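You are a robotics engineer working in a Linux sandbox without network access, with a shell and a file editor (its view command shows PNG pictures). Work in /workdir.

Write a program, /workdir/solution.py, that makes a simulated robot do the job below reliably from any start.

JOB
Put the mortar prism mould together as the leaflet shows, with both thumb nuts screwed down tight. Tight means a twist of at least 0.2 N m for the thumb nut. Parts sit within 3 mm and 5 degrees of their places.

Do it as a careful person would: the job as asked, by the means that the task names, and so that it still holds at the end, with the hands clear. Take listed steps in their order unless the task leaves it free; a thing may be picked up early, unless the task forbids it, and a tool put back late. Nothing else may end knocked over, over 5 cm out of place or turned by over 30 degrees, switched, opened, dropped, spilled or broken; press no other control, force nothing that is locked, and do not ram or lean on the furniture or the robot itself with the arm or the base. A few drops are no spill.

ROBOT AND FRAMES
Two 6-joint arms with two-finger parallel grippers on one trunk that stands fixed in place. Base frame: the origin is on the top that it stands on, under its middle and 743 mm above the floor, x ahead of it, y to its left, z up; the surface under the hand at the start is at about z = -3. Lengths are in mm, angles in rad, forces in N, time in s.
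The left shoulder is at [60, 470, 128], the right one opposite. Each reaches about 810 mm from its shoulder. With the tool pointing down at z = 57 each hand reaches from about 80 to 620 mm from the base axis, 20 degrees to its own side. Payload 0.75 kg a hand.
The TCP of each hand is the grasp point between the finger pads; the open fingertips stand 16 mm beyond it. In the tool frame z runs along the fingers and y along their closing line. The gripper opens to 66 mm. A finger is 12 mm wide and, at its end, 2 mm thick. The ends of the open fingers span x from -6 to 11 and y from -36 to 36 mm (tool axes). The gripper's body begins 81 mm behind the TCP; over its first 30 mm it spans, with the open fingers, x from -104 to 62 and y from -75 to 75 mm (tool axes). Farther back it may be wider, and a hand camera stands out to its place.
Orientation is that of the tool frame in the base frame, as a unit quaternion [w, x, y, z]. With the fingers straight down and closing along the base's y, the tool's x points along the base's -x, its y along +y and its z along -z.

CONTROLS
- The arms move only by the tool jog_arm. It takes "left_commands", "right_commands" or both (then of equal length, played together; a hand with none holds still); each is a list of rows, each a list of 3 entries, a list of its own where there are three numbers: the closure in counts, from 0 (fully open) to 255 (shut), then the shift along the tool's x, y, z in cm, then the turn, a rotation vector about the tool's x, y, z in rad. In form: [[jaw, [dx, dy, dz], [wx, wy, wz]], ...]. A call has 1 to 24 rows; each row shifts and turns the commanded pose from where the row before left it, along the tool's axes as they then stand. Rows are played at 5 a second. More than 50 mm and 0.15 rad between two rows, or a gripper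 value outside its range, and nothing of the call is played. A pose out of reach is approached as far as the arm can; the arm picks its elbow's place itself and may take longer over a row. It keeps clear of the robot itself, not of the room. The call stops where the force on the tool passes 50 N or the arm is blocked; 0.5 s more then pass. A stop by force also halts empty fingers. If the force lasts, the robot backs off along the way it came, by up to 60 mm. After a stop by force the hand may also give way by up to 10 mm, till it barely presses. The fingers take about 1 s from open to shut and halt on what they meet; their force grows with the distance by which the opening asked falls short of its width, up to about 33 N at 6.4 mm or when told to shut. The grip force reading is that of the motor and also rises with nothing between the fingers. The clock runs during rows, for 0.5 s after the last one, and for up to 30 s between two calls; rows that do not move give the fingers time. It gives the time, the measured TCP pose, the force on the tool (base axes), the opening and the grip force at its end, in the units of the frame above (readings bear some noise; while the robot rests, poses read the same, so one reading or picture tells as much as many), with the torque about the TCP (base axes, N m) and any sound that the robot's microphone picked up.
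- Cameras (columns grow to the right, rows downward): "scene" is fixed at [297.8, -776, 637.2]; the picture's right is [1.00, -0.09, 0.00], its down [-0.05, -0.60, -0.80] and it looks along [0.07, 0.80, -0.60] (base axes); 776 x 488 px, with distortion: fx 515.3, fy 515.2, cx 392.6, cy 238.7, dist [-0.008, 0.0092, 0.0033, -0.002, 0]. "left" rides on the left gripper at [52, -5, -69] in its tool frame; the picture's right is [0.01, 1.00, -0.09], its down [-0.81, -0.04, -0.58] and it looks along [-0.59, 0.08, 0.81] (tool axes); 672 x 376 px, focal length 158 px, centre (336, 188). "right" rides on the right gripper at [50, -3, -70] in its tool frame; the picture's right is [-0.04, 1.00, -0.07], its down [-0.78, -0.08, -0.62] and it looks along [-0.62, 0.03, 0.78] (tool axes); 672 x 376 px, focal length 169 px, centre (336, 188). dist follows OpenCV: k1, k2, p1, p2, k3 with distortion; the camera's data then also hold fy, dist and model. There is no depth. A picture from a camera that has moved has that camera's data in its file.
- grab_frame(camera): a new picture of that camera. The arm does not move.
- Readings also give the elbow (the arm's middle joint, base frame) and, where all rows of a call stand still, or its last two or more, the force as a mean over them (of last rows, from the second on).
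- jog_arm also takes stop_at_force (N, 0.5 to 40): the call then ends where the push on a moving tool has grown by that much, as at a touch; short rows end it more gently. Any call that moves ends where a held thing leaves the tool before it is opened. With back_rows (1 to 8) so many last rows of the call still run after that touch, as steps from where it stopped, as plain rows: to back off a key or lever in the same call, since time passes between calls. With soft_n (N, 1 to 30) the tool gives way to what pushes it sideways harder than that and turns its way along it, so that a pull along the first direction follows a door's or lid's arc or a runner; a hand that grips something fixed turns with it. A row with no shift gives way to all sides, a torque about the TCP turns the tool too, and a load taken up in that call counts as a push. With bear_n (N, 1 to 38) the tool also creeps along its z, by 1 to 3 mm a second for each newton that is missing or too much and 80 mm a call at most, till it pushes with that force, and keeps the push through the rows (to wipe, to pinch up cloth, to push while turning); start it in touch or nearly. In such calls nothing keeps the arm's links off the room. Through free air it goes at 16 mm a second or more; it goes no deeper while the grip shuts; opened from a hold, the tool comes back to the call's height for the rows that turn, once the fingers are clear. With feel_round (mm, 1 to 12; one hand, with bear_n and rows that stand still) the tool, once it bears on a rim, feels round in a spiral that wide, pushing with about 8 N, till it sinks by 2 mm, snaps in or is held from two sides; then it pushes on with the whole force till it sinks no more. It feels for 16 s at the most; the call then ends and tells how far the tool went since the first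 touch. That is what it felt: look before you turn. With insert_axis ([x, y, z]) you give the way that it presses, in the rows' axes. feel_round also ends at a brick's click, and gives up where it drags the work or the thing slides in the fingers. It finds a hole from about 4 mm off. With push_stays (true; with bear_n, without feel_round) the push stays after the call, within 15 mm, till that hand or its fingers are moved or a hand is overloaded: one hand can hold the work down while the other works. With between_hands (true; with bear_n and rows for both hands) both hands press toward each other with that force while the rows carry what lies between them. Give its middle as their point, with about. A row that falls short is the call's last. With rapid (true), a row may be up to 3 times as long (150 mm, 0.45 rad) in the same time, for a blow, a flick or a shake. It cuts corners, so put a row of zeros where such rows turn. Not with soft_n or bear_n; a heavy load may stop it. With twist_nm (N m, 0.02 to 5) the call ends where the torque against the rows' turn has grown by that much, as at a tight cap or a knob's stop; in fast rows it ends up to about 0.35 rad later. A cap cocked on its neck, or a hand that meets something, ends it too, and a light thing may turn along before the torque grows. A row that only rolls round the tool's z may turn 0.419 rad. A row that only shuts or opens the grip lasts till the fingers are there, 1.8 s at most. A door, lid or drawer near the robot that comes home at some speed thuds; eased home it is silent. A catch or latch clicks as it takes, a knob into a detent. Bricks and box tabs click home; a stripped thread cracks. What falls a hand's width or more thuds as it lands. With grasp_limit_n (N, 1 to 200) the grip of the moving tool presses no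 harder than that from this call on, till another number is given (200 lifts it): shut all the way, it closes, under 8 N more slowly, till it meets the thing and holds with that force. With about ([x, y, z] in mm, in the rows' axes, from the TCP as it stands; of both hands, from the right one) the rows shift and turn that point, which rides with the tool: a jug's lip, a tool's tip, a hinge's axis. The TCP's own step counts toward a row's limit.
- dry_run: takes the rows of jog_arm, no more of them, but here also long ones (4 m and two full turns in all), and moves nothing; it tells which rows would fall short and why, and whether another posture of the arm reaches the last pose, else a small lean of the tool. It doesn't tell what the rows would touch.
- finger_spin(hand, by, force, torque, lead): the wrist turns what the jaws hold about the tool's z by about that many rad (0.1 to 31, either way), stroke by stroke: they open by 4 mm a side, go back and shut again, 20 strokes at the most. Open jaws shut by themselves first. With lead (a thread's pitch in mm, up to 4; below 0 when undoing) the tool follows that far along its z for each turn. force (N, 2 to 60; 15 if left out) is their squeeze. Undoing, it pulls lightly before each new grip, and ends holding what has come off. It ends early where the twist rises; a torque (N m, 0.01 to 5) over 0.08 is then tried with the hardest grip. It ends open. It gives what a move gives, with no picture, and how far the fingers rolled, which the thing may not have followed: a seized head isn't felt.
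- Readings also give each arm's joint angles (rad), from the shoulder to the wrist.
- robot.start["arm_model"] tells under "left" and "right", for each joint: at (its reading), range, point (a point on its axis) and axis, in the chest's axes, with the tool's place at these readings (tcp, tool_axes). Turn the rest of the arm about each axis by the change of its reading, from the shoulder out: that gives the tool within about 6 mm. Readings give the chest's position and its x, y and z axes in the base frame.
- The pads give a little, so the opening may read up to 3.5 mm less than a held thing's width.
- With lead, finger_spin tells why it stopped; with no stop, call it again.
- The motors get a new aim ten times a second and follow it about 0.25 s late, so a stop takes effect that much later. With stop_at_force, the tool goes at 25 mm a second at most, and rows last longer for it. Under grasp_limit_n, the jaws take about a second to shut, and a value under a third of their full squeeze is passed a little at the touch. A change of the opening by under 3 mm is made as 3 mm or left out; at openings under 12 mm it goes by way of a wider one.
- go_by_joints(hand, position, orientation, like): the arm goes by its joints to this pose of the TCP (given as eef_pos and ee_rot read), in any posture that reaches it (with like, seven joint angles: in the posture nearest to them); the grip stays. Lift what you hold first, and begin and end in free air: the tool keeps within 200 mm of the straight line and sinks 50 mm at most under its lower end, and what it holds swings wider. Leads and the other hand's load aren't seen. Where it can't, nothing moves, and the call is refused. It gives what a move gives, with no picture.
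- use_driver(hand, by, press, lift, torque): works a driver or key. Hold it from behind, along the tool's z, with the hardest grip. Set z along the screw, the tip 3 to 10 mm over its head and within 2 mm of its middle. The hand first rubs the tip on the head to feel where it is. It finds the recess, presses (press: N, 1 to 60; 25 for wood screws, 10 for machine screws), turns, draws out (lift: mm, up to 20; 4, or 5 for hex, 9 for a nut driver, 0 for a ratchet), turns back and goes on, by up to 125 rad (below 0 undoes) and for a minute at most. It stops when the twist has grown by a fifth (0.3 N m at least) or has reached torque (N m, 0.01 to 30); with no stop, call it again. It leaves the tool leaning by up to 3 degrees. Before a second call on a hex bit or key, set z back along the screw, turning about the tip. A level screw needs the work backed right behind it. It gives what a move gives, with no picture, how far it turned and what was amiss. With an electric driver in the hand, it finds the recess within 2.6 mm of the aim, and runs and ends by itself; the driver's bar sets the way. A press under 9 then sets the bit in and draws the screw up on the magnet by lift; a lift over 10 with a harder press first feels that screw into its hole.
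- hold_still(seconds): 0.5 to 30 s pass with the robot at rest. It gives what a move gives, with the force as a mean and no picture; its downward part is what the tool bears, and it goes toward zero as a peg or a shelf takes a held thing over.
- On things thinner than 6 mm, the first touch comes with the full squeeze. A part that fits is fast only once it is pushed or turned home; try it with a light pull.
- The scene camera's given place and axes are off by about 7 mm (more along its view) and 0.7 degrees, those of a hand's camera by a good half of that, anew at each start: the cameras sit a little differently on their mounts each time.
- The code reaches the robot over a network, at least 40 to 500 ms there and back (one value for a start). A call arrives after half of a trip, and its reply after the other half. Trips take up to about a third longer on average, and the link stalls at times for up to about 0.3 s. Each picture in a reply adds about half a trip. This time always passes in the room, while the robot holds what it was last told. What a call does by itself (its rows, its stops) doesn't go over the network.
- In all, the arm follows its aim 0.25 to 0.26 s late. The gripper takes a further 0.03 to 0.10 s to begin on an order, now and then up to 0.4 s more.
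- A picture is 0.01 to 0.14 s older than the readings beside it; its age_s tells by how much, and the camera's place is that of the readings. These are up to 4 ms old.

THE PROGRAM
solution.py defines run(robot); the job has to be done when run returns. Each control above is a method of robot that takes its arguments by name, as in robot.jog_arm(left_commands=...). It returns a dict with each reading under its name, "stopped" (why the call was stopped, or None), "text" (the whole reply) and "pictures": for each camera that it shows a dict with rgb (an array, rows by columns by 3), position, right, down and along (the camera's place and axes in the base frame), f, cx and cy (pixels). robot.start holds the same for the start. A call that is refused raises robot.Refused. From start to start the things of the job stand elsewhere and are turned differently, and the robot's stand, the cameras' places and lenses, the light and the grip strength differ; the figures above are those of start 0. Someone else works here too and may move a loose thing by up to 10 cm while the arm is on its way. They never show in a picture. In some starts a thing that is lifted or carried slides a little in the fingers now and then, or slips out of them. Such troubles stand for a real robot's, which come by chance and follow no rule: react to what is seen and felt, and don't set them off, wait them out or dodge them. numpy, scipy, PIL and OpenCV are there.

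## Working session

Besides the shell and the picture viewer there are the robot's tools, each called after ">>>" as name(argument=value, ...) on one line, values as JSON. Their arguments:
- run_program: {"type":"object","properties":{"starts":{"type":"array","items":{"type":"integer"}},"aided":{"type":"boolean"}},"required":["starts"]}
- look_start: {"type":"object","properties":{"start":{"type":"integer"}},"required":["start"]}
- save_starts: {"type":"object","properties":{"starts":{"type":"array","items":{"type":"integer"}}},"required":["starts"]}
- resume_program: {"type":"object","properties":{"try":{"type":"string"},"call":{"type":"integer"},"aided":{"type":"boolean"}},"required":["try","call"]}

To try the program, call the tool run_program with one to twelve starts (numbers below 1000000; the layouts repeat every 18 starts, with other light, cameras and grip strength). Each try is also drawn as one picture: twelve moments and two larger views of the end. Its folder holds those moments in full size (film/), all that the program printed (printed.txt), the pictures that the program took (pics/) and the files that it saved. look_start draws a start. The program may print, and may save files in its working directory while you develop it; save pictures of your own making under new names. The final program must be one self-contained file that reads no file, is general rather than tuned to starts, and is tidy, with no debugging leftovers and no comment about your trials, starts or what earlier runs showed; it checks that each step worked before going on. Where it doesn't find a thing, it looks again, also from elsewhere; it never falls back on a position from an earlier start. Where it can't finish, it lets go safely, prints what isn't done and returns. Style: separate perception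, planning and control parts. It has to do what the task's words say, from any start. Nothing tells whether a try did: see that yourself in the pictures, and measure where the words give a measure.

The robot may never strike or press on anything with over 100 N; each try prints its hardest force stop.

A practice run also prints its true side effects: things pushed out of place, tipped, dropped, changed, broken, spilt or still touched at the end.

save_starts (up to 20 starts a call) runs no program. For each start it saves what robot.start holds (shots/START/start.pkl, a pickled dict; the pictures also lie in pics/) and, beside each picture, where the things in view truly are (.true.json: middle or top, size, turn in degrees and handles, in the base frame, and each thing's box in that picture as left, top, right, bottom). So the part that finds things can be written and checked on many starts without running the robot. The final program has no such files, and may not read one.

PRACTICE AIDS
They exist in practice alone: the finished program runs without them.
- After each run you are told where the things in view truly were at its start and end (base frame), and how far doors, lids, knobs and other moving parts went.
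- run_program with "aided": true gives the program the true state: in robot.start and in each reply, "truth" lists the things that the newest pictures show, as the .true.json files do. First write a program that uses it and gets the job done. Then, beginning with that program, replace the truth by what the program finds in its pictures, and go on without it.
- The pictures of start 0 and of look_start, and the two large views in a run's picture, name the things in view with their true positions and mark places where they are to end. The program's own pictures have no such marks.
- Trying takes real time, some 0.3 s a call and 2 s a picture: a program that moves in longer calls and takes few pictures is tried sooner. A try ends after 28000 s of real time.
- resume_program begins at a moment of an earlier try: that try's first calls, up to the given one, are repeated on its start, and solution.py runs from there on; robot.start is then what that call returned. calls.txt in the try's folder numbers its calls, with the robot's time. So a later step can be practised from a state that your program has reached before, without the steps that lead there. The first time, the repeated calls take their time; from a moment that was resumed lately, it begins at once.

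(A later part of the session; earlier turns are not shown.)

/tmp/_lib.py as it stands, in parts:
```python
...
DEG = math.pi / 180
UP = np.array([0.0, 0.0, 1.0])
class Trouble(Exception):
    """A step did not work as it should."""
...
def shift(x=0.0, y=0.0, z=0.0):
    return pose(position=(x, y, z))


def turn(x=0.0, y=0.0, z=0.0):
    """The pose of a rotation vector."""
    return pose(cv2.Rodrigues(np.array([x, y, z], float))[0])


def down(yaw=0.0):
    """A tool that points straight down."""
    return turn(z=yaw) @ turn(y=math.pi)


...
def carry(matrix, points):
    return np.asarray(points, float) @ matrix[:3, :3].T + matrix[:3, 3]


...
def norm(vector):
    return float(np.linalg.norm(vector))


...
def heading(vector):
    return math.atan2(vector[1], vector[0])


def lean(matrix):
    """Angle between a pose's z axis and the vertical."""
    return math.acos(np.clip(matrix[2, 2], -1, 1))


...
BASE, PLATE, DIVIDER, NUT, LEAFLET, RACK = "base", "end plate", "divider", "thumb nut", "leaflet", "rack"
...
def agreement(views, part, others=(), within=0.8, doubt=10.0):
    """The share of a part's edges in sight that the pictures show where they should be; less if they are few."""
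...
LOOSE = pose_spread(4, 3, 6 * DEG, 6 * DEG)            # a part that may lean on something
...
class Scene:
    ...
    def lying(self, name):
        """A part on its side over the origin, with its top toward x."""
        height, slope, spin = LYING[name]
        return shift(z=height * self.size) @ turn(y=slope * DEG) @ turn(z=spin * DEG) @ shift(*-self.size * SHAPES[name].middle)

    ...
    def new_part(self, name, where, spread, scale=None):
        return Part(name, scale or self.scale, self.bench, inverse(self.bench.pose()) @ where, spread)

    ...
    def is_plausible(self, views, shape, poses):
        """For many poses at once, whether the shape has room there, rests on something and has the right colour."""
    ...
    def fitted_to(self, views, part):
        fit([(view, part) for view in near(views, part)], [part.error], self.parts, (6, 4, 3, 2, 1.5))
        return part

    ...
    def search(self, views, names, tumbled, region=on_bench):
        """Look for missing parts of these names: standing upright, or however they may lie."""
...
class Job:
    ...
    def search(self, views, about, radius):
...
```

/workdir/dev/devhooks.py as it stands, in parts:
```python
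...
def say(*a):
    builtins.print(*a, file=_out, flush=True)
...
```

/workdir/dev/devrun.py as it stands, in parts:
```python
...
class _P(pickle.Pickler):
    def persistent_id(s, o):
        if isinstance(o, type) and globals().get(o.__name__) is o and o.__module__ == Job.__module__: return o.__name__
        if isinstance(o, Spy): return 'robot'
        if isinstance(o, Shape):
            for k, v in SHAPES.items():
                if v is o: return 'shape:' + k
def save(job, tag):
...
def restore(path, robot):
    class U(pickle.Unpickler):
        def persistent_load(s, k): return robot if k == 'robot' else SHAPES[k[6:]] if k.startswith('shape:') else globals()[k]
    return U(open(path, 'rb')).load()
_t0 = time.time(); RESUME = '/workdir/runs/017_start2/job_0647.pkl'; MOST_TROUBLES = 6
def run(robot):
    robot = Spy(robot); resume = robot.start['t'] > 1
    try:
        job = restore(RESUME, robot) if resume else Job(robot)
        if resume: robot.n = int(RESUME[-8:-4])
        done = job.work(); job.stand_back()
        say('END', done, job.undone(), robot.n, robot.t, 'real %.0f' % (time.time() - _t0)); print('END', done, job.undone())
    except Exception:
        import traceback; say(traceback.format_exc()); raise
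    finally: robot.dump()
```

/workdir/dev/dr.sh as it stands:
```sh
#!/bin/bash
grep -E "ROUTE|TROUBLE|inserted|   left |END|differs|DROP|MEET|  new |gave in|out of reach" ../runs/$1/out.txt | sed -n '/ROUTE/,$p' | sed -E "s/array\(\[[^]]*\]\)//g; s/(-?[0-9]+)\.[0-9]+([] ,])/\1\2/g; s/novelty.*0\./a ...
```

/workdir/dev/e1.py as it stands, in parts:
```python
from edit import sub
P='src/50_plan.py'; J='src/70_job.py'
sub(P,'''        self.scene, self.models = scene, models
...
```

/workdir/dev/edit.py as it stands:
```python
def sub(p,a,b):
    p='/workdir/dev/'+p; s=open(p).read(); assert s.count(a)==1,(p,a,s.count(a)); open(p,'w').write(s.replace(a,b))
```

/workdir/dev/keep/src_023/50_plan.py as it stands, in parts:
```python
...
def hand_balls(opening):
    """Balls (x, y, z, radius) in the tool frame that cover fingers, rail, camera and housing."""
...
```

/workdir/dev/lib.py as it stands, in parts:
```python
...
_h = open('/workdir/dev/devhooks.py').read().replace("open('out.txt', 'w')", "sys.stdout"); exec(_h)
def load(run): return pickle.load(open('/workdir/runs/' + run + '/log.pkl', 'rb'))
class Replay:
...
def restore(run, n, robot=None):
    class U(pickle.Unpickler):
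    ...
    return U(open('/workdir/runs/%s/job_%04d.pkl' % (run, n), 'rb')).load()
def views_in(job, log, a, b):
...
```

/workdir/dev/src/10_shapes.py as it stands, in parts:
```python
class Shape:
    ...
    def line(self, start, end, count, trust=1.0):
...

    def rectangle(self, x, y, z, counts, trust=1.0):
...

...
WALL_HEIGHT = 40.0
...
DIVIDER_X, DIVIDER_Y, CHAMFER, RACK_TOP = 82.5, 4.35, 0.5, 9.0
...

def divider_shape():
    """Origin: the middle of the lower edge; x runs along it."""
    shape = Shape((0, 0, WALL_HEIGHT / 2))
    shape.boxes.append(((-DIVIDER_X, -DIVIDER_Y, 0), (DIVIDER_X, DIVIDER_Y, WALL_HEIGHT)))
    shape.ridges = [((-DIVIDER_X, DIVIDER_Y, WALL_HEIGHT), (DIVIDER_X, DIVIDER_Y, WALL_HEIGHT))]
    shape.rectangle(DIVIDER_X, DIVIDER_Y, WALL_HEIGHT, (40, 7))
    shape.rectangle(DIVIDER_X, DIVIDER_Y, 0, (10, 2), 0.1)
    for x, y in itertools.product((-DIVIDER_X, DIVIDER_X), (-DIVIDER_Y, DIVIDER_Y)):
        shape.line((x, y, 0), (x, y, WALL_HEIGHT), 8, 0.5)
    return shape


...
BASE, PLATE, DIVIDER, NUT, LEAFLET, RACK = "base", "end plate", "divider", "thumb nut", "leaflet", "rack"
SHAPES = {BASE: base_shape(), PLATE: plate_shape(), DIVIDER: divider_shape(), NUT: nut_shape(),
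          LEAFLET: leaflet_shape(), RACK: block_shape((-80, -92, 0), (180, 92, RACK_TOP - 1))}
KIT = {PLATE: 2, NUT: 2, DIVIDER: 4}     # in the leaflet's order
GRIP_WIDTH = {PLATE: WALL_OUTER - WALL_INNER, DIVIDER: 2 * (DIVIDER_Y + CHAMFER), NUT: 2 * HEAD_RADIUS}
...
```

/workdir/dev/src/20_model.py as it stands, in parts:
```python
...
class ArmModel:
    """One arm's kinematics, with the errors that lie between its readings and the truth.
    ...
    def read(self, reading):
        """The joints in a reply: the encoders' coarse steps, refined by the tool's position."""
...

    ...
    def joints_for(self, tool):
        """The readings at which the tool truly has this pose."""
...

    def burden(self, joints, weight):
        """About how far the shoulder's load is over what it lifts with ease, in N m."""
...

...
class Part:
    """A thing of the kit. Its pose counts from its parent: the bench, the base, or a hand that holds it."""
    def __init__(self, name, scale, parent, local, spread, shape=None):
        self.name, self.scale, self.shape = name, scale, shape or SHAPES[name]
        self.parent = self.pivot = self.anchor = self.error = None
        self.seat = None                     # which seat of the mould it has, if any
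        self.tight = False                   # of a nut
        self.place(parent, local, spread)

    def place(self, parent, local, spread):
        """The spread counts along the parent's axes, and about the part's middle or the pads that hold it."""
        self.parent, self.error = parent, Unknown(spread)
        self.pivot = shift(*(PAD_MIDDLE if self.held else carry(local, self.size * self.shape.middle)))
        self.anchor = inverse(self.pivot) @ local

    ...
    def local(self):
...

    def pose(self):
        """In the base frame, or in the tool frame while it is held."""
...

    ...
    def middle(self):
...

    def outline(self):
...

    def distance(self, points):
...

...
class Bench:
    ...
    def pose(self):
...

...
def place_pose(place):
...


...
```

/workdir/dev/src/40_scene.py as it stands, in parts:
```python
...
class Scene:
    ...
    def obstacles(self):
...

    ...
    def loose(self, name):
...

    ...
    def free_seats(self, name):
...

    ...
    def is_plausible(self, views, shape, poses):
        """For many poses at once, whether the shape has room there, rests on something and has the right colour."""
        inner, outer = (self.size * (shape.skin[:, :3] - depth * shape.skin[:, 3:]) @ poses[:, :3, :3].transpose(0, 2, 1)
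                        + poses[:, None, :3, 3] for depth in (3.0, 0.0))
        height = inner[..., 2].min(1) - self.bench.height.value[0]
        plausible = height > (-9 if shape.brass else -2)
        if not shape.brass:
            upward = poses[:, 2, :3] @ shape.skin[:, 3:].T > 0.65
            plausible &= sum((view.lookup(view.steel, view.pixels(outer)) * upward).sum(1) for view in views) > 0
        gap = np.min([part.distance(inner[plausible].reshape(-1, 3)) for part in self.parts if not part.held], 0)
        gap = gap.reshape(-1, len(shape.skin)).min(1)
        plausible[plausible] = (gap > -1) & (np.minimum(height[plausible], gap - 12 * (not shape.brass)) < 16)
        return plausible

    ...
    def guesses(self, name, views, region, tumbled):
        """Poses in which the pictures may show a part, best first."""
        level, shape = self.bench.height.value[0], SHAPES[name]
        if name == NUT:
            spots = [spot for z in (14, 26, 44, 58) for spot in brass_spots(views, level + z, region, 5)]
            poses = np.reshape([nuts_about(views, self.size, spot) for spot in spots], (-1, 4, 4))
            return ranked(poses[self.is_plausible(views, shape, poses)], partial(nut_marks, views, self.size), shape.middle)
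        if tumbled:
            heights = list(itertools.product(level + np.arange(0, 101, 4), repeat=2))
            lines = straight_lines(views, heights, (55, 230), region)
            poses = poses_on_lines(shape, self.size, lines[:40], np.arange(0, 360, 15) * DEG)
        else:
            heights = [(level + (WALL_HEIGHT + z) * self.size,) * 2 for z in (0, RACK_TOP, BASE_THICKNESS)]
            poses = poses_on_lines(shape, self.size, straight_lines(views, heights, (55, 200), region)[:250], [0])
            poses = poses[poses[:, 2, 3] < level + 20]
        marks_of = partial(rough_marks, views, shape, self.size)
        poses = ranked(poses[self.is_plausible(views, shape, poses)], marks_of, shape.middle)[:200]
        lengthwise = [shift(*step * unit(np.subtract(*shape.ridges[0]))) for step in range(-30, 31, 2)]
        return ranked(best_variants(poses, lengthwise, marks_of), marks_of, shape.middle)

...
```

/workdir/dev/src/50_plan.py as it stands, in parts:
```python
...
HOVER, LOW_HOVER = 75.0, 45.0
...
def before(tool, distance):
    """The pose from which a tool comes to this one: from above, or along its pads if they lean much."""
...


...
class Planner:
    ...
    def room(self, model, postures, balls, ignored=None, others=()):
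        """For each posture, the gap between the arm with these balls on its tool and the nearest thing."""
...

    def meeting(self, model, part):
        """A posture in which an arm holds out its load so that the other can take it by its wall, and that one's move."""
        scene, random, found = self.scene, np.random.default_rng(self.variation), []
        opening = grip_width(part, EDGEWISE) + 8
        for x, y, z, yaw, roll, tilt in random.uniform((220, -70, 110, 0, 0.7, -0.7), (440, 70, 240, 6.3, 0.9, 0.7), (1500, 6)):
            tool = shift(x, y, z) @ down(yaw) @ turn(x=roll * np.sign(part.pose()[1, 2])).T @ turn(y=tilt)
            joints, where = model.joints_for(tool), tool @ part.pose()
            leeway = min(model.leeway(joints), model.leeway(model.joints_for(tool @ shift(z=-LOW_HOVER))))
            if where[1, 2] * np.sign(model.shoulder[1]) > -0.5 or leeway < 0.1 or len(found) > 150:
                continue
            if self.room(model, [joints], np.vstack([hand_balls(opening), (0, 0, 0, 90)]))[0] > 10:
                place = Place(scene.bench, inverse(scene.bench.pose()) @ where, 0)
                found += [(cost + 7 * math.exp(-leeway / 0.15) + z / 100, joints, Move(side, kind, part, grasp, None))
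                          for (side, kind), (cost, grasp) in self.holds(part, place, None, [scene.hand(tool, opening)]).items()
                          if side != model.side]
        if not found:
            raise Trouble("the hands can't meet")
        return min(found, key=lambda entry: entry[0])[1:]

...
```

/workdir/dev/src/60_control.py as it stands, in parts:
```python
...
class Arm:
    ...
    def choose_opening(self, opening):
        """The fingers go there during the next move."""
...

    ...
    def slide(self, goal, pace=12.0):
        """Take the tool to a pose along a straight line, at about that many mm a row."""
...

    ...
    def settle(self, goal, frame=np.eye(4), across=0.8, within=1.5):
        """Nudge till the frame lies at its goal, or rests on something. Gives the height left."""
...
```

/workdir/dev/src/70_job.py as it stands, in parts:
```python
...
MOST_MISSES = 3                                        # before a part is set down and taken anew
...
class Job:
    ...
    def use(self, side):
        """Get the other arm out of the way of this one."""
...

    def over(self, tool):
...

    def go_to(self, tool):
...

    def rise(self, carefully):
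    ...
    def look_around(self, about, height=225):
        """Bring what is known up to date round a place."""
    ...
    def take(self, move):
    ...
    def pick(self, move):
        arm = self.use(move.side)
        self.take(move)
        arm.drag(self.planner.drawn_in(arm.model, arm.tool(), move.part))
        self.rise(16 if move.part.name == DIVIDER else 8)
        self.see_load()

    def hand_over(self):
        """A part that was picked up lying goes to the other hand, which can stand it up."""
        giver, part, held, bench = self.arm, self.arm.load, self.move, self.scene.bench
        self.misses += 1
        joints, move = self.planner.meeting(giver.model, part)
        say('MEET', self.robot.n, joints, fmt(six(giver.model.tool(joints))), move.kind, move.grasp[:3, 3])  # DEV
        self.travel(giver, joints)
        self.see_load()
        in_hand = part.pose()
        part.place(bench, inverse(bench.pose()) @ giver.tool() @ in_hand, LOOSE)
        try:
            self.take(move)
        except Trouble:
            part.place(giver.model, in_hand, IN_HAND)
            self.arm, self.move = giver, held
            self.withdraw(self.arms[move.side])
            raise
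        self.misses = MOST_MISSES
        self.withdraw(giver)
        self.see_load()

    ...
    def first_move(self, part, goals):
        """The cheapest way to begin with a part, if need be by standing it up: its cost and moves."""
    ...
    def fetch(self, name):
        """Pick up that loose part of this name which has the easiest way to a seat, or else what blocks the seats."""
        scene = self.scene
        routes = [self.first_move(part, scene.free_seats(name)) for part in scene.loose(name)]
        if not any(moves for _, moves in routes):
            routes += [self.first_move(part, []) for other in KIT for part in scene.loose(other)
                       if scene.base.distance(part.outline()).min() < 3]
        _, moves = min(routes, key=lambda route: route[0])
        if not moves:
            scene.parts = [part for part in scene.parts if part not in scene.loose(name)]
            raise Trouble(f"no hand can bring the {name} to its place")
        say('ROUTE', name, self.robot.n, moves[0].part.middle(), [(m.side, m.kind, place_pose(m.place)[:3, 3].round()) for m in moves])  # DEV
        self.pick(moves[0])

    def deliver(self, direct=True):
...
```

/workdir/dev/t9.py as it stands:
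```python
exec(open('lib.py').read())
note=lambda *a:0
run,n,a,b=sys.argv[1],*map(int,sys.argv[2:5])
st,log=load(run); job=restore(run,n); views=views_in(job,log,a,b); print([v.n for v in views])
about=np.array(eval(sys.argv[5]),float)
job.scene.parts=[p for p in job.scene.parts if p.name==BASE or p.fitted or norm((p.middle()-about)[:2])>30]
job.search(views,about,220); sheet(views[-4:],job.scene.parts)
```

View /tmp/a.png

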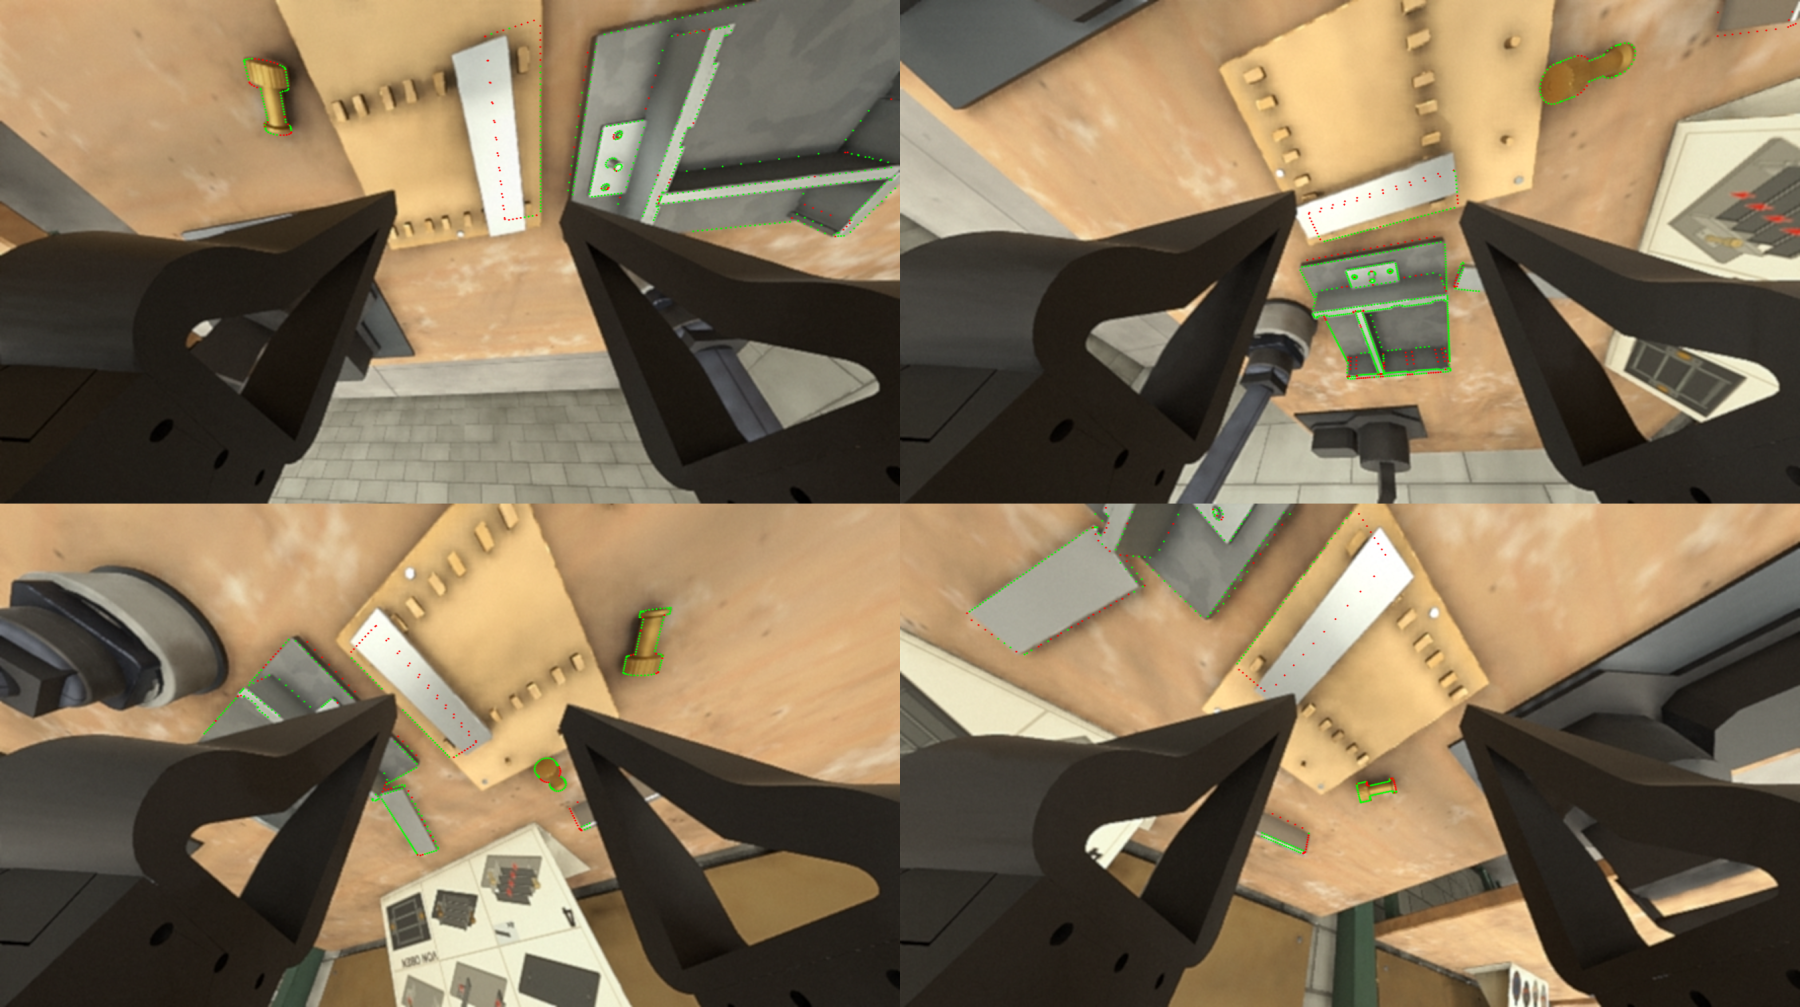

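```bash
cd /workdir/dev; cat > /tmp/ed.py <<'E'
from edit import sub
sub('src/10_shapes.py','''def divider_shape():
    """Origin: the middle of the lower edge; x runs along it."""''','''def divider_shape(standing=True):
    """Origin: the middle of the lower edge, which shows badly while it stands; x runs along it."""''')
sub('src/10_shapes.py','''    shape.rectangle(DIVIDER_X, DIVIDER_Y, 0, (10, 2), 0.1)
''','''    shape.rectangle(DIVIDER_X, DIVIDER_Y, 0, *((10, 2), 0.1) if standing else ((40, 7), 1))
''')
sub('src/10_shapes.py','''        shape.line((x, y, 0), (x, y, WALL_HEIGHT), 8, 0.5)''','''        shape.line((x, y, 0), (x, y, WALL_HEIGHT), *(8, 0.5) if standing else (14, 1))''')
sub('src/10_shapes.py','''KIT = {PLATE: 2''','''FALLEN_SHAPES = {**SHAPES, DIVIDER: divider_shape(False)}
KIT = {PLATE: 2''')
sub('src/20_model.py','''        self.pivot = shift(*(PAD''','''        if self.name == DIVIDER and not self.held:
            self.shape = (SHAPES if local[2, 2] > 0.9 else FALLEN_SHAPES)[DIVIDER]
        self.pivot = shift(*(PAD''')
sub('src/40_scene.py','''        level, shape = self.bench.height.value[0], SHAPES[name]''','''        level, shape = self.bench.height.value[0], (FALLEN_SHAPES if tumbled else SHAPES)[name]''')
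E
PYTHONPATH=. python3 /tmp/ed.py; for a in "026_start47 661 686 697 191,205,18" "026_start47 254 280 296 188,294,18" "026_start41 396 427 438 315,272,18" "026_start47 909 937 950 449,302,18" ; do python3 t9.py $a | grep -E "search|new" | cut -c1-220; done;  ./dr.sh 026_start44 | cut -c1-200 | sed -n '8,24p'
```

```text
   search False ['divider'] 11 [('d', 0.37, [191.0, 167.0, 4.0]), ('d', 0.31, [234.0, -29.0, 23.0]), ('d', 0.25, [183.0, 199.0, 9.0])]
   search True ['divider'] 42 [('d', 0.31, [234.0, -29.0, 23.0]), ('d', 0.37, [213.0, 93.0, 9.0]), ('d', 0.37, [199.0, 94.0, 10.0])]
   search False ['divider'] 10 [('d', 0.6, [199.0, 203.0, 21.0]), ('d', 0.54, [185.0, 203.0, 21.0]), ('d', 0.51, [177.0, 203.0, 21.0])]
   search True ['divider'] 28 [('d', 0.49, [182.0, 198.0, 27.0]), ('d', 0.4, [194.0, 183.0, 40.0]), ('d', 0.37, [185.0, 193.0, 31.0])]
   search False ['divider'] 13 [('d', 0.35, [280.0, 142.0, 10.0]), ('d', 0.32, [292.0, 144.0, 11.0]), ('d', 0.27, [358.0, 186.0, 11.0])]
   search True ['divider'] 36 [('d', 0.77, [307.0, 172.0, -6.0]), ('d', 0.77, [307.0, 172.0, -6.0]), ('d', 0.69, [307.0, 172.0, -6.0])]
     new divider [307.44 171.82  -5.57] lean 90 novelty 1.00 0.65
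   search False ['divider'] 7 [('d', 0.26, [477.0, 306.0, 8.0]), ('d', 0.24, [454.0, 312.0, 7.0]), ('d', 0.23, [269.0, 174.0, 8.0])]
   search True ['divider'] 21 [('d', 0.79, [470.0, 305.0, -6.0]), ('d', 0.78, [470.0, 305.0, -6.0]), ('d', 0.78, [470.0, 305.0, -6.0])]
     new divider [470.49 305.15  -5.66] lean 90 novelty 1.00 0.70
ROUTE divider 239 [303 283 19] [left 0 20 ];DROP divider topple 263 [207 339 53]; gave in [-0. -5. -0. 0. 1. 0.];
TROUBLE 268 the left arm doesnt follow its aim; T 174 divider [174 345 -2] -99 90; new divider [171 347 -4] lean 90 a77;
ROUTE divider 278 [171 347 -3] [left edgewise ];MEET 299 [-1 0 1 0 0 0] 0 20 [28 0. 29]; gave in [ 6. -1. -3. -7. -0. 2.];
TROUBLE 317 the right arm doesnt follow its aim; T 249 divider [298 -36 190] 63 43;MEET 328 [-1 0 1 0 1 0] 0 20 [28 0. 29]; gave in [12. -1. -2. -5. 3. 0.];
TROUBLE 348 the right arm doesnt follow its aim; T 221 divider [241 33 196] 71 48;MEET 359 [-0 0 0 -0 1 2] 0 20 [28 0. 29]; inserted -5.7; left 0 [218 -292 13] -146 0;
ROUTE divider 405 [ 213 -293 8] [right 0 20 ]; inserted -0.7; left 0 [265 -123 26] -37 0;
ROUTE divider 461 [308 237 19] [left 0 20 ];DROP divider swing 484 [306 238 105]; gave in [ 0. -6. -1. 0. 1. 0.];
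TROUBLE 489 the left arm doesnt follow its aim; T 25 divider [303 216 17] 1 90; new divider [302 216 18] lean 107 a85;
ROUTE divider 500 [308 144 17] [left 0 20 ]; inserted -0.5; left 0 [324 -42 26] 143 0;
ROUTE divider 555 [308 191 19] [left 0 20 ];DROP divider swing 579 [322 6 102]; gave in [ 0. -8. -2. 0. 2. -2.];
TROUBLE 584 the left arm doesnt follow its aim; T 81 divider [332 37 31] -159 78; new divider [328 37 28] lean 103 a77;
ROUTE divider 594 [302 216. 13] [left edgewise ];MEET 614 [-0 0 1 -0 1 -0. ] 0 20 [-28 0. 29];
TROUBLE 630 the fingers dont get down to the divider; T 169 divider [216 1 149] -7 45;MEET 643 [-0 0 1 -0 1 -0] 0 30 [-28 0. 29]; inserted 1.8; left 0 [297 -418 13] -118 0;
ROUTE divider 684 [329 37 28] [left edgewise ];
TROUBLE 692 the divider isnt where it was;
ROUTE divider 707 [328 36 28 ] [left edgewise ];
TROUBLE 713 the divider isnt where it was;
```

```bash
cd /workdir/dev; cat > t14.py <<'E'
exec(open('lib.py').read())
note=lambda *a:0; say=note
run='026_start47'
st,log=load(run); job=restore(run,661); views=views_in(job,log,686,697); sc=job.scene
about=np.array((191,205,18.))
sc.parts=[p for p in sc.parts if p.name==BASE or p.fitted or norm((p.middle()-about)[:2])>30]
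job.search(views,about,220)
print('bench',sc.bench.height.value)
for z in (8,12,16):
    p=sc.new_part(DIVIDER,shift(190,179,z-5)@turn(z=94*DEG)@sc.lying(DIVIDER),LOOSE); sc.fitted_to(views,p)
    print(p.middle(),lean(p.pose())/DEG,agreement(views,p,sc.parts,1.1,25),sc.is_plausible(views,p.shape,p.pose()[None]))
E
python3 t14.py
```

```text
bench [-10.64]
[190.09 180.13  13.89] 88.05068787001854 0.7415067524714984 [False]
[190.09 180.13  13.89] 88.06025517258779 0.7415719329202929 [False]
[190.09 180.13  13.92] 88.02915930135714 0.7437021589135149 [False]
```

```bash
cd /workdir/dev; cat > /tmp/ed.py <<'E'
from edit import sub
sub('src/40_scene.py','''        gap = np.min([part.distance(inner[plausible].reshape(-1, 3)) for part in self.parts if not part.held], 0)
        gap = gap.reshape(-1, len(shape.skin)).min(1)
''','''        points = inner[plausible].reshape(-1, 3)
        gaps = ([part.distance(points) for part in self.parts if not part.held]
                + [fixture.distance(points).clip(0) for fixture in self.fixtures if fixture.name == RACK])
        gap = np.min(gaps, 0).reshape(-1, len(shape.skin)).min(1)
''')
sub('src/20_model.py','''        self.tight = False                   # of a nut
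''','''        self.tight = False                   # of a nut
        self.tries = 0                       # to pick it up where it lies
''')
sub('src/50_plan.py','''    def meeting(self, model, part):''','''    def way_out(self, part):
        """How to draw a part into the open: a hand, its pose with shut fingertips on the part, and the shift."""
        things, found = [thing for thing in self.scene.obstacles() if thing is not part], []
        points, lengths = part.outline() + 2 * UP, np.arange(0, 161, 10)
        under = [thing for thing in things if thing.outline()[:, 2].max(initial=-math.inf) < points[:, 2].min() + 2 and thing.name == BASE]
        tips = part.middle() + UP * (14 + 50 - part.distance([part.middle() + 50 * UP])[0])
        for yaw in heading(part.pose()[:, 2]) + np.arange(16) * math.pi / 8:
            ways = [turn(z=yaw) @ shift(length) @ turn(z=-yaw) for length in lengths]
            gaps = np.array([min(thing.distance(carry(way, points)).min() for thing in things if thing not in under) for way in ways])
            gains = np.where(np.minimum.accumulate(gaps) > min(gaps[0], 4) - 3, gaps.clip(None, 25) - lengths / 20, -math.inf)[3:]
            way = ways[3 + gains.argmax()]
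            for (side, model), half, tilt in itertools.product(self.models.items(), (0, math.pi), (0, 0.5)):
                tool = shift(*tips) @ down(yaw + half) @ shift(z=14) @ turn(y=tilt) @ shift(z=-14)
                postures = [model.joints_for(where) for where in (before(tool, LOW_HOVER), tool, way @ tool)]
                leeway = min(map(model.leeway, postures))
                if leeway > 0.05 and gains.max() > -math.inf and self.room(model, postures, hand_balls(0), part).min() > -3:
                    found.append((gains.max() + 5 * min(leeway, 0.6) - tilt, side, tool, way))
        if not found:
            raise Trouble(f"no hand can get at the {part.name}")
        return max(found, key=lambda entry: entry[0])[1:]

    def meeting(self, model, part):''')
sub('src/50_plan.py','''        things, found = [thing for thing in self.scene.obstacles() if thing is not part], []
        points, lengths = part.outline() + 2 * UP, np.arange(0, 161, 10)
        under = [thing for thing in things if thing.outline()[:, 2].max(initial=-math.inf) < points[:, 2].min() + 2 and thing.name == BASE]
''','''        things = [thing for thing in self.scene.obstacles() if thing not in (part, part.parent)]
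        points, lengths, found = part.outline(), np.arange(0, 201, 10), []
''')
sub('src/50_plan.py',''' for thing in things if thing not in under) for way in ways])''',''' for thing in things) for way in ways])''')
sub('src/70_job.py','''        arm = self.use(move.side)
        self.take(move)
''','''        arm = self.use(move.side)
        move.part.tries += 1
        self.take(move)
        move.part.tries = 0
''')
sub('src/70_job.py','''    def hand_over(self):''','''    def draw_out(self, part):
        """A part that the fingers can't get round is drawn into the open under their tips, and then looked for."""
        self.scene.parts.remove(part)
        side, tool, way = self.planner.way_out(part)
        say('DRAW OUT', part.name, self.robot.n, side, tool[:3, 3], way[:3, 3])  # DEV
        arm = self.use(side)
        arm.choose_opening(3)
        self.go_to(self.over(tool))
        arm.settle(shift(z=-10) @ tool, across=2.0)
        arm.slide(way @ arm.tool(), 5.0)
        self.rise(6)
        self.look_around(arm.tool()[:3, 3])

    def hand_over(self):''')
sub('src/70_job.py','''        if not moves:
            scene.parts = [part for part in scene.parts if part not in scene.loose(name)]
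            raise Trouble(f"no hand can bring the {name} to its place")
        say('ROUTE', name, self.robot.n, moves[0].part.middle(), [(m.side, m.kind, place_pose(m.place)[:3, 3].round()) for m in moves])  # DEV
        self.pick(moves[0])
''','''        part = moves[0].part if moves else scene.loose(name)[0]
        say('ROUTE', name, self.robot.n, part.middle(), [(m.side, m.kind, place_pose(m.place)[:3, 3].round()) for m in moves])  # DEV
        if moves and part.tries < MOST_MISSES:
            self.pick(moves[0])
        else:
            self.draw_out(part)
''')
sub('devrun.py',"RESUME = '/workdir/runs/017_start2/job_0647.pkl'","RESUME = '/workdir/runs/026_start41/job_0653.pkl'")
sub('devrun.py',"        if resume: robot.n = int(RESUME[-8:-4])\n","""        if resume:
            robot.n = int(RESUME[-8:-4])
            for a in job.arms.values(): a.model.__dict__.setdefault('strength', 11.3); a.model.__dict__.setdefault('half_view', 1.15)
            for p in job.scene.parts: p.__dict__.setdefault('tries', 3)
""")
sub('devrun.py',"""            for k, v in SHAPES.items():
""","""            if o is FALLEN_SHAPES[DIVIDER]: return 'fallen'
            for k, v in SHAPES.items():
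""")
sub('devrun.py',"return robot if k == 'robot' else","return robot if k == 'robot' else FALLEN_SHAPES[DIVIDER] if k == 'fallen' else")
sub('lib.py',"return robot if k == 'robot' else","return robot if k == 'robot' else FALLEN_SHAPES[DIVIDER] if k == 'fallen' else")
sub('lib.py',"def load(run)","ArmModel.strength = 11.3; ArmModel.half_view = 1.15; Part.tries = 0\ndef load(run)")
E
PYTHONPATH=. python3 /tmp/ed.py; cat > /tmp/t.py <<'E'
exec(open('lib.py').read())
job=restore('026_start41',653); p=job.scene.loose(DIVIDER)[0]; t=time.time()
s,tool,way=job.planner.way_out(p); print(p.middle(),s,tool[:3],way[:3,3],time.time()-t)
for p in job.scene.loose(NUT):
    s,tool,way=job.planner.way_out(p); print(p.middle(),s,tool[:3,3],way[:3,3])
job=restore('027_start33',90); p=job.scene.loose(PLATE)[0]
c,mv=job.first_move(p,job.scene.free_seats(PLATE)); print(c,[(m.side,m.kind,place_pose(m.place)[:3,3]) for m in mv])
m=job.arms[mv[0].side].model; print(m.burden(m.joints_for(p.pose()@mv[0].grasp),p.weight))
E
python3 /tmp/t.py
```

```text
[307.4  172.09  -5.73] left [[ -1.     0.03   0.   307.4 ]
 [  0.03   1.    -0.   172.09]
 [ -0.     0.    -1.    12.82]] [-49.98   1.53   0.  ] 0.5035881996154785
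[543.22 424.36   2.84] left [543.22 424.36  30.15] [-16.7   24.92   0.  ]
[412.6   29.91   2.84] left [414.8   36.25  28.44] [ 9.84 28.34  0.  ]
31.764007102283458 [('left', (1, -40), array([181.1 ,  21.23,   5.85]))]
1.2995382277504692
```

```bash
cd /workdir/dev; ls; wc -l src/*; cat build.sh; cat devrun.py; cat devdrop.py; ls ../runs | tail -20
```

```text
aided.py
an2.py
an3.py
an4.py
an5.py
an6.py
bench.py
bm.py
brief.sh
build.sh
cache0.py
col0.py
data.py
devdrop.py
devhooks.py
devrun.py
dims.py
div0.py
dr.sh
e1.py
e2.py
e3.py
e4.py
e5.py
e6.py
e7.py
e8.py
edit.py
err.py
exp1.py
exp2.py
exp3.py
exp_div.py
explib.py
fing.py
fing2.py
fit0.py
fit_005_start18.pkl
fit_005_start7.pkl
fit_005_start9.pkl
gam.py
jl.py
jl2.py
keep
layouts.py
lead0.py
lead1.py
lib.py
mont2.py
montage.py
mv.py
nut0.py
nut1.py
nut2.py
nut3.py
off1.py
off2.py
plan0.py
plot.py
rect.py
src
sum.sh
surv0.py
surv1.py
t1.py
t10.py
t11.py
t12.py
t13.py
t14.py
t2.py
t3.py
t4.py
t5.py
t6.py
t7.py
t8.py
t9.py
tj.py
top0.py
tq.py
tr.py
vis0.py
    99 src/00_head.py
   240 src/10_shapes.py
   235 src/20_model.py
   298 src/30_view.py
   117 src/35_search.py
   345 src/40_scene.py
   302 src/50_plan.py
   252 src/60_control.py
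   459 src/70_job.py
  2347 total
#!/bin/bash
# usage: build.sh [extra files...]
cd /workdir/dev; cat src/*.py "$@" > ../solution.py; python3 -m py_compile ../solution.py
def _truth(job):
    if 'truth' not in job.robot.start: return []
    return job.robot.grab_frame(camera='scene').get('truth', [])
def truth_of(job, part):
    T = [t for t in job.robot.last.get('truth', []) if t['name'].endswith(part.name)]
    if not T: return ''
    t = min(T, key=lambda t: norm(part.middle() - t['centre'])); return (t['centre'], t['yaw'], t['tilt'])
def report(job):
    for t in _truth(job):
        ps = [p for p in job.scene.parts if t['name'].endswith(p.name) and not p.held]
        d = min([norm(carry(p.matrix(), {BASE: (0, 0, 2), PLATE: (-8.6, 0, 20)}.get(p.name, p.shape.middle)) - t['centre']) for p in ps] + [999])
        if d > 11 and t['name'] != 'leaflet': say('   truth differs %.0f' % d, t['name'], t['centre'], t['yaw'], t['tilt'])
class _P(pickle.Pickler):
    def persistent_id(s, o):
        if isinstance(o, type) and globals().get(o.__name__) is o and o.__module__ == Job.__module__: return o.__name__
        if isinstance(o, Spy): return 'robot'
        if isinstance(o, Shape):
            if o is FALLEN_SHAPES[DIVIDER]: return 'fallen'
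            for k, v in SHAPES.items():
                if v is o: return 'shape:' + k
def save(job, tag):
    fs = job.finger_sightings; job.finger_sightings = []
    with open('job_%04d.pkl' % job.robot.n, 'wb') as f: _P(f).dump(job)
    job.finger_sightings = fs; say('SAVED', job.robot.n, 't=%.0f' % job.robot.t, 'real %.0f' % (time.time() - _t0))
def restore(path, robot):
    class U(pickle.Unpickler):
        def persistent_load(s, k): return robot if k == 'robot' else FALLEN_SHAPES[DIVIDER] if k == 'fallen' else SHAPES[k[6:]] if k.startswith('shape:') else globals()[k]
    return U(open(path, 'rb')).load()
_t0 = time.time(); RESUME = '/workdir/runs/026_start41/job_0653.pkl'; MOST_TROUBLES = 6
def run(robot):
    robot = Spy(robot); resume = robot.start['t'] > 1
    try:
        job = restore(RESUME, robot) if resume else Job(robot)
        if resume:
            robot.n = int(RESUME[-8:-4])
            for a in job.arms.values(): a.model.__dict__.setdefault('strength', 11.3); a.model.__dict__.setdefault('half_view', 1.15)
            for p in job.scene.parts: p.__dict__.setdefault('tries', 3)
        done = job.work(); job.stand_back()
        say('END', done, job.undone(), robot.n, robot.t, 'real %.0f' % (time.time() - _t0)); print('END', done, job.undone())
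    except Exception:
        import traceback; say(traceback.format_exc()); raise
    finally: robot.dump()
MOST_TROUBLES = 14
DROPS = {PLATE: ['topple', 'swing'], NUT: [], DIVIDER: ['topple', 'swing', 'swing']}
SKIP_NUTS = True
if SKIP_NUTS:
    _undone = Job.undone; Job.undone = lambda self: [n for n in _undone(self) if n != NUT]
_deliver, _dropped = Job.deliver, set()
def _deliver_with_drop(self, direct=True):
    arm, part = self.arm, self.arm.load
    k = sum(p.fitted for p in self.scene.named(part.name))
    if (part.name, k) in _dropped or k >= len(DROPS[part.name]) or self.move.kind == EDGEWISE or self.robot.start['t'] > 1: return _deliver(self, direct)
    _dropped.add((part.name, k)); rnd = np.random.default_rng(self.robot.n)
    if DROPS[part.name][k] == 'topple':
        self.planner.variation += self.robot.n
        for place in self.planner.rests(part, 400):
            where = shift(z=35) @ place_pose(place) @ (turn(y=-0.7) if part.name == PLATE else turn(x=0.5))
            joints = arm.model.joints_for(where @ inverse(part.pose()))
            if arm.model.leeway(joints) > 0.2 and where[0, 3] > 170 and self.planner.room(arm.model, [joints], hand_balls(66))[0] > 3: break
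        self.travel(arm, joints)
    else:
        _, moves = self.planner.route(part, {self.move[:2]: (0.0, self.move.grasp)}, self.scene.free_seats(part.name))
        end = arm.model.joints_for(self.over(place_pose(moves[0].place) @ inverse(part.pose())))
        end = self.planner.path(arm.model, arm.joints(), end, arm.opening(), arm.load, [])[0]
        arm.swing(arm.joints() + rnd.uniform(0.15, 1) * (end - arm.joints()))
    say('DROP', part.name, DROPS[part.name][k], self.robot.n, arm.tool()[:3, 3])
    arm.choose_opening(66 if DROPS[part.name][k] == 'topple' else arm.opening() + 6); arm.play([arm.aim] * 5)
    arm.slide(self.over(arm.tool())); arm.load = None; self.scene.parts.remove(part); arm.set_opening(0); arm.give_in()
Job.deliver = _deliver_with_drop
023_start46
024_start36
024_start37
024_start38
024_start40
024_start41
024_start57
025_start38
025_start41
026_start41
026_start44
026_start45
026_start47
027_start32
027_start33
027_start34
027_start35
027_start62
027_start63
027_start65
```

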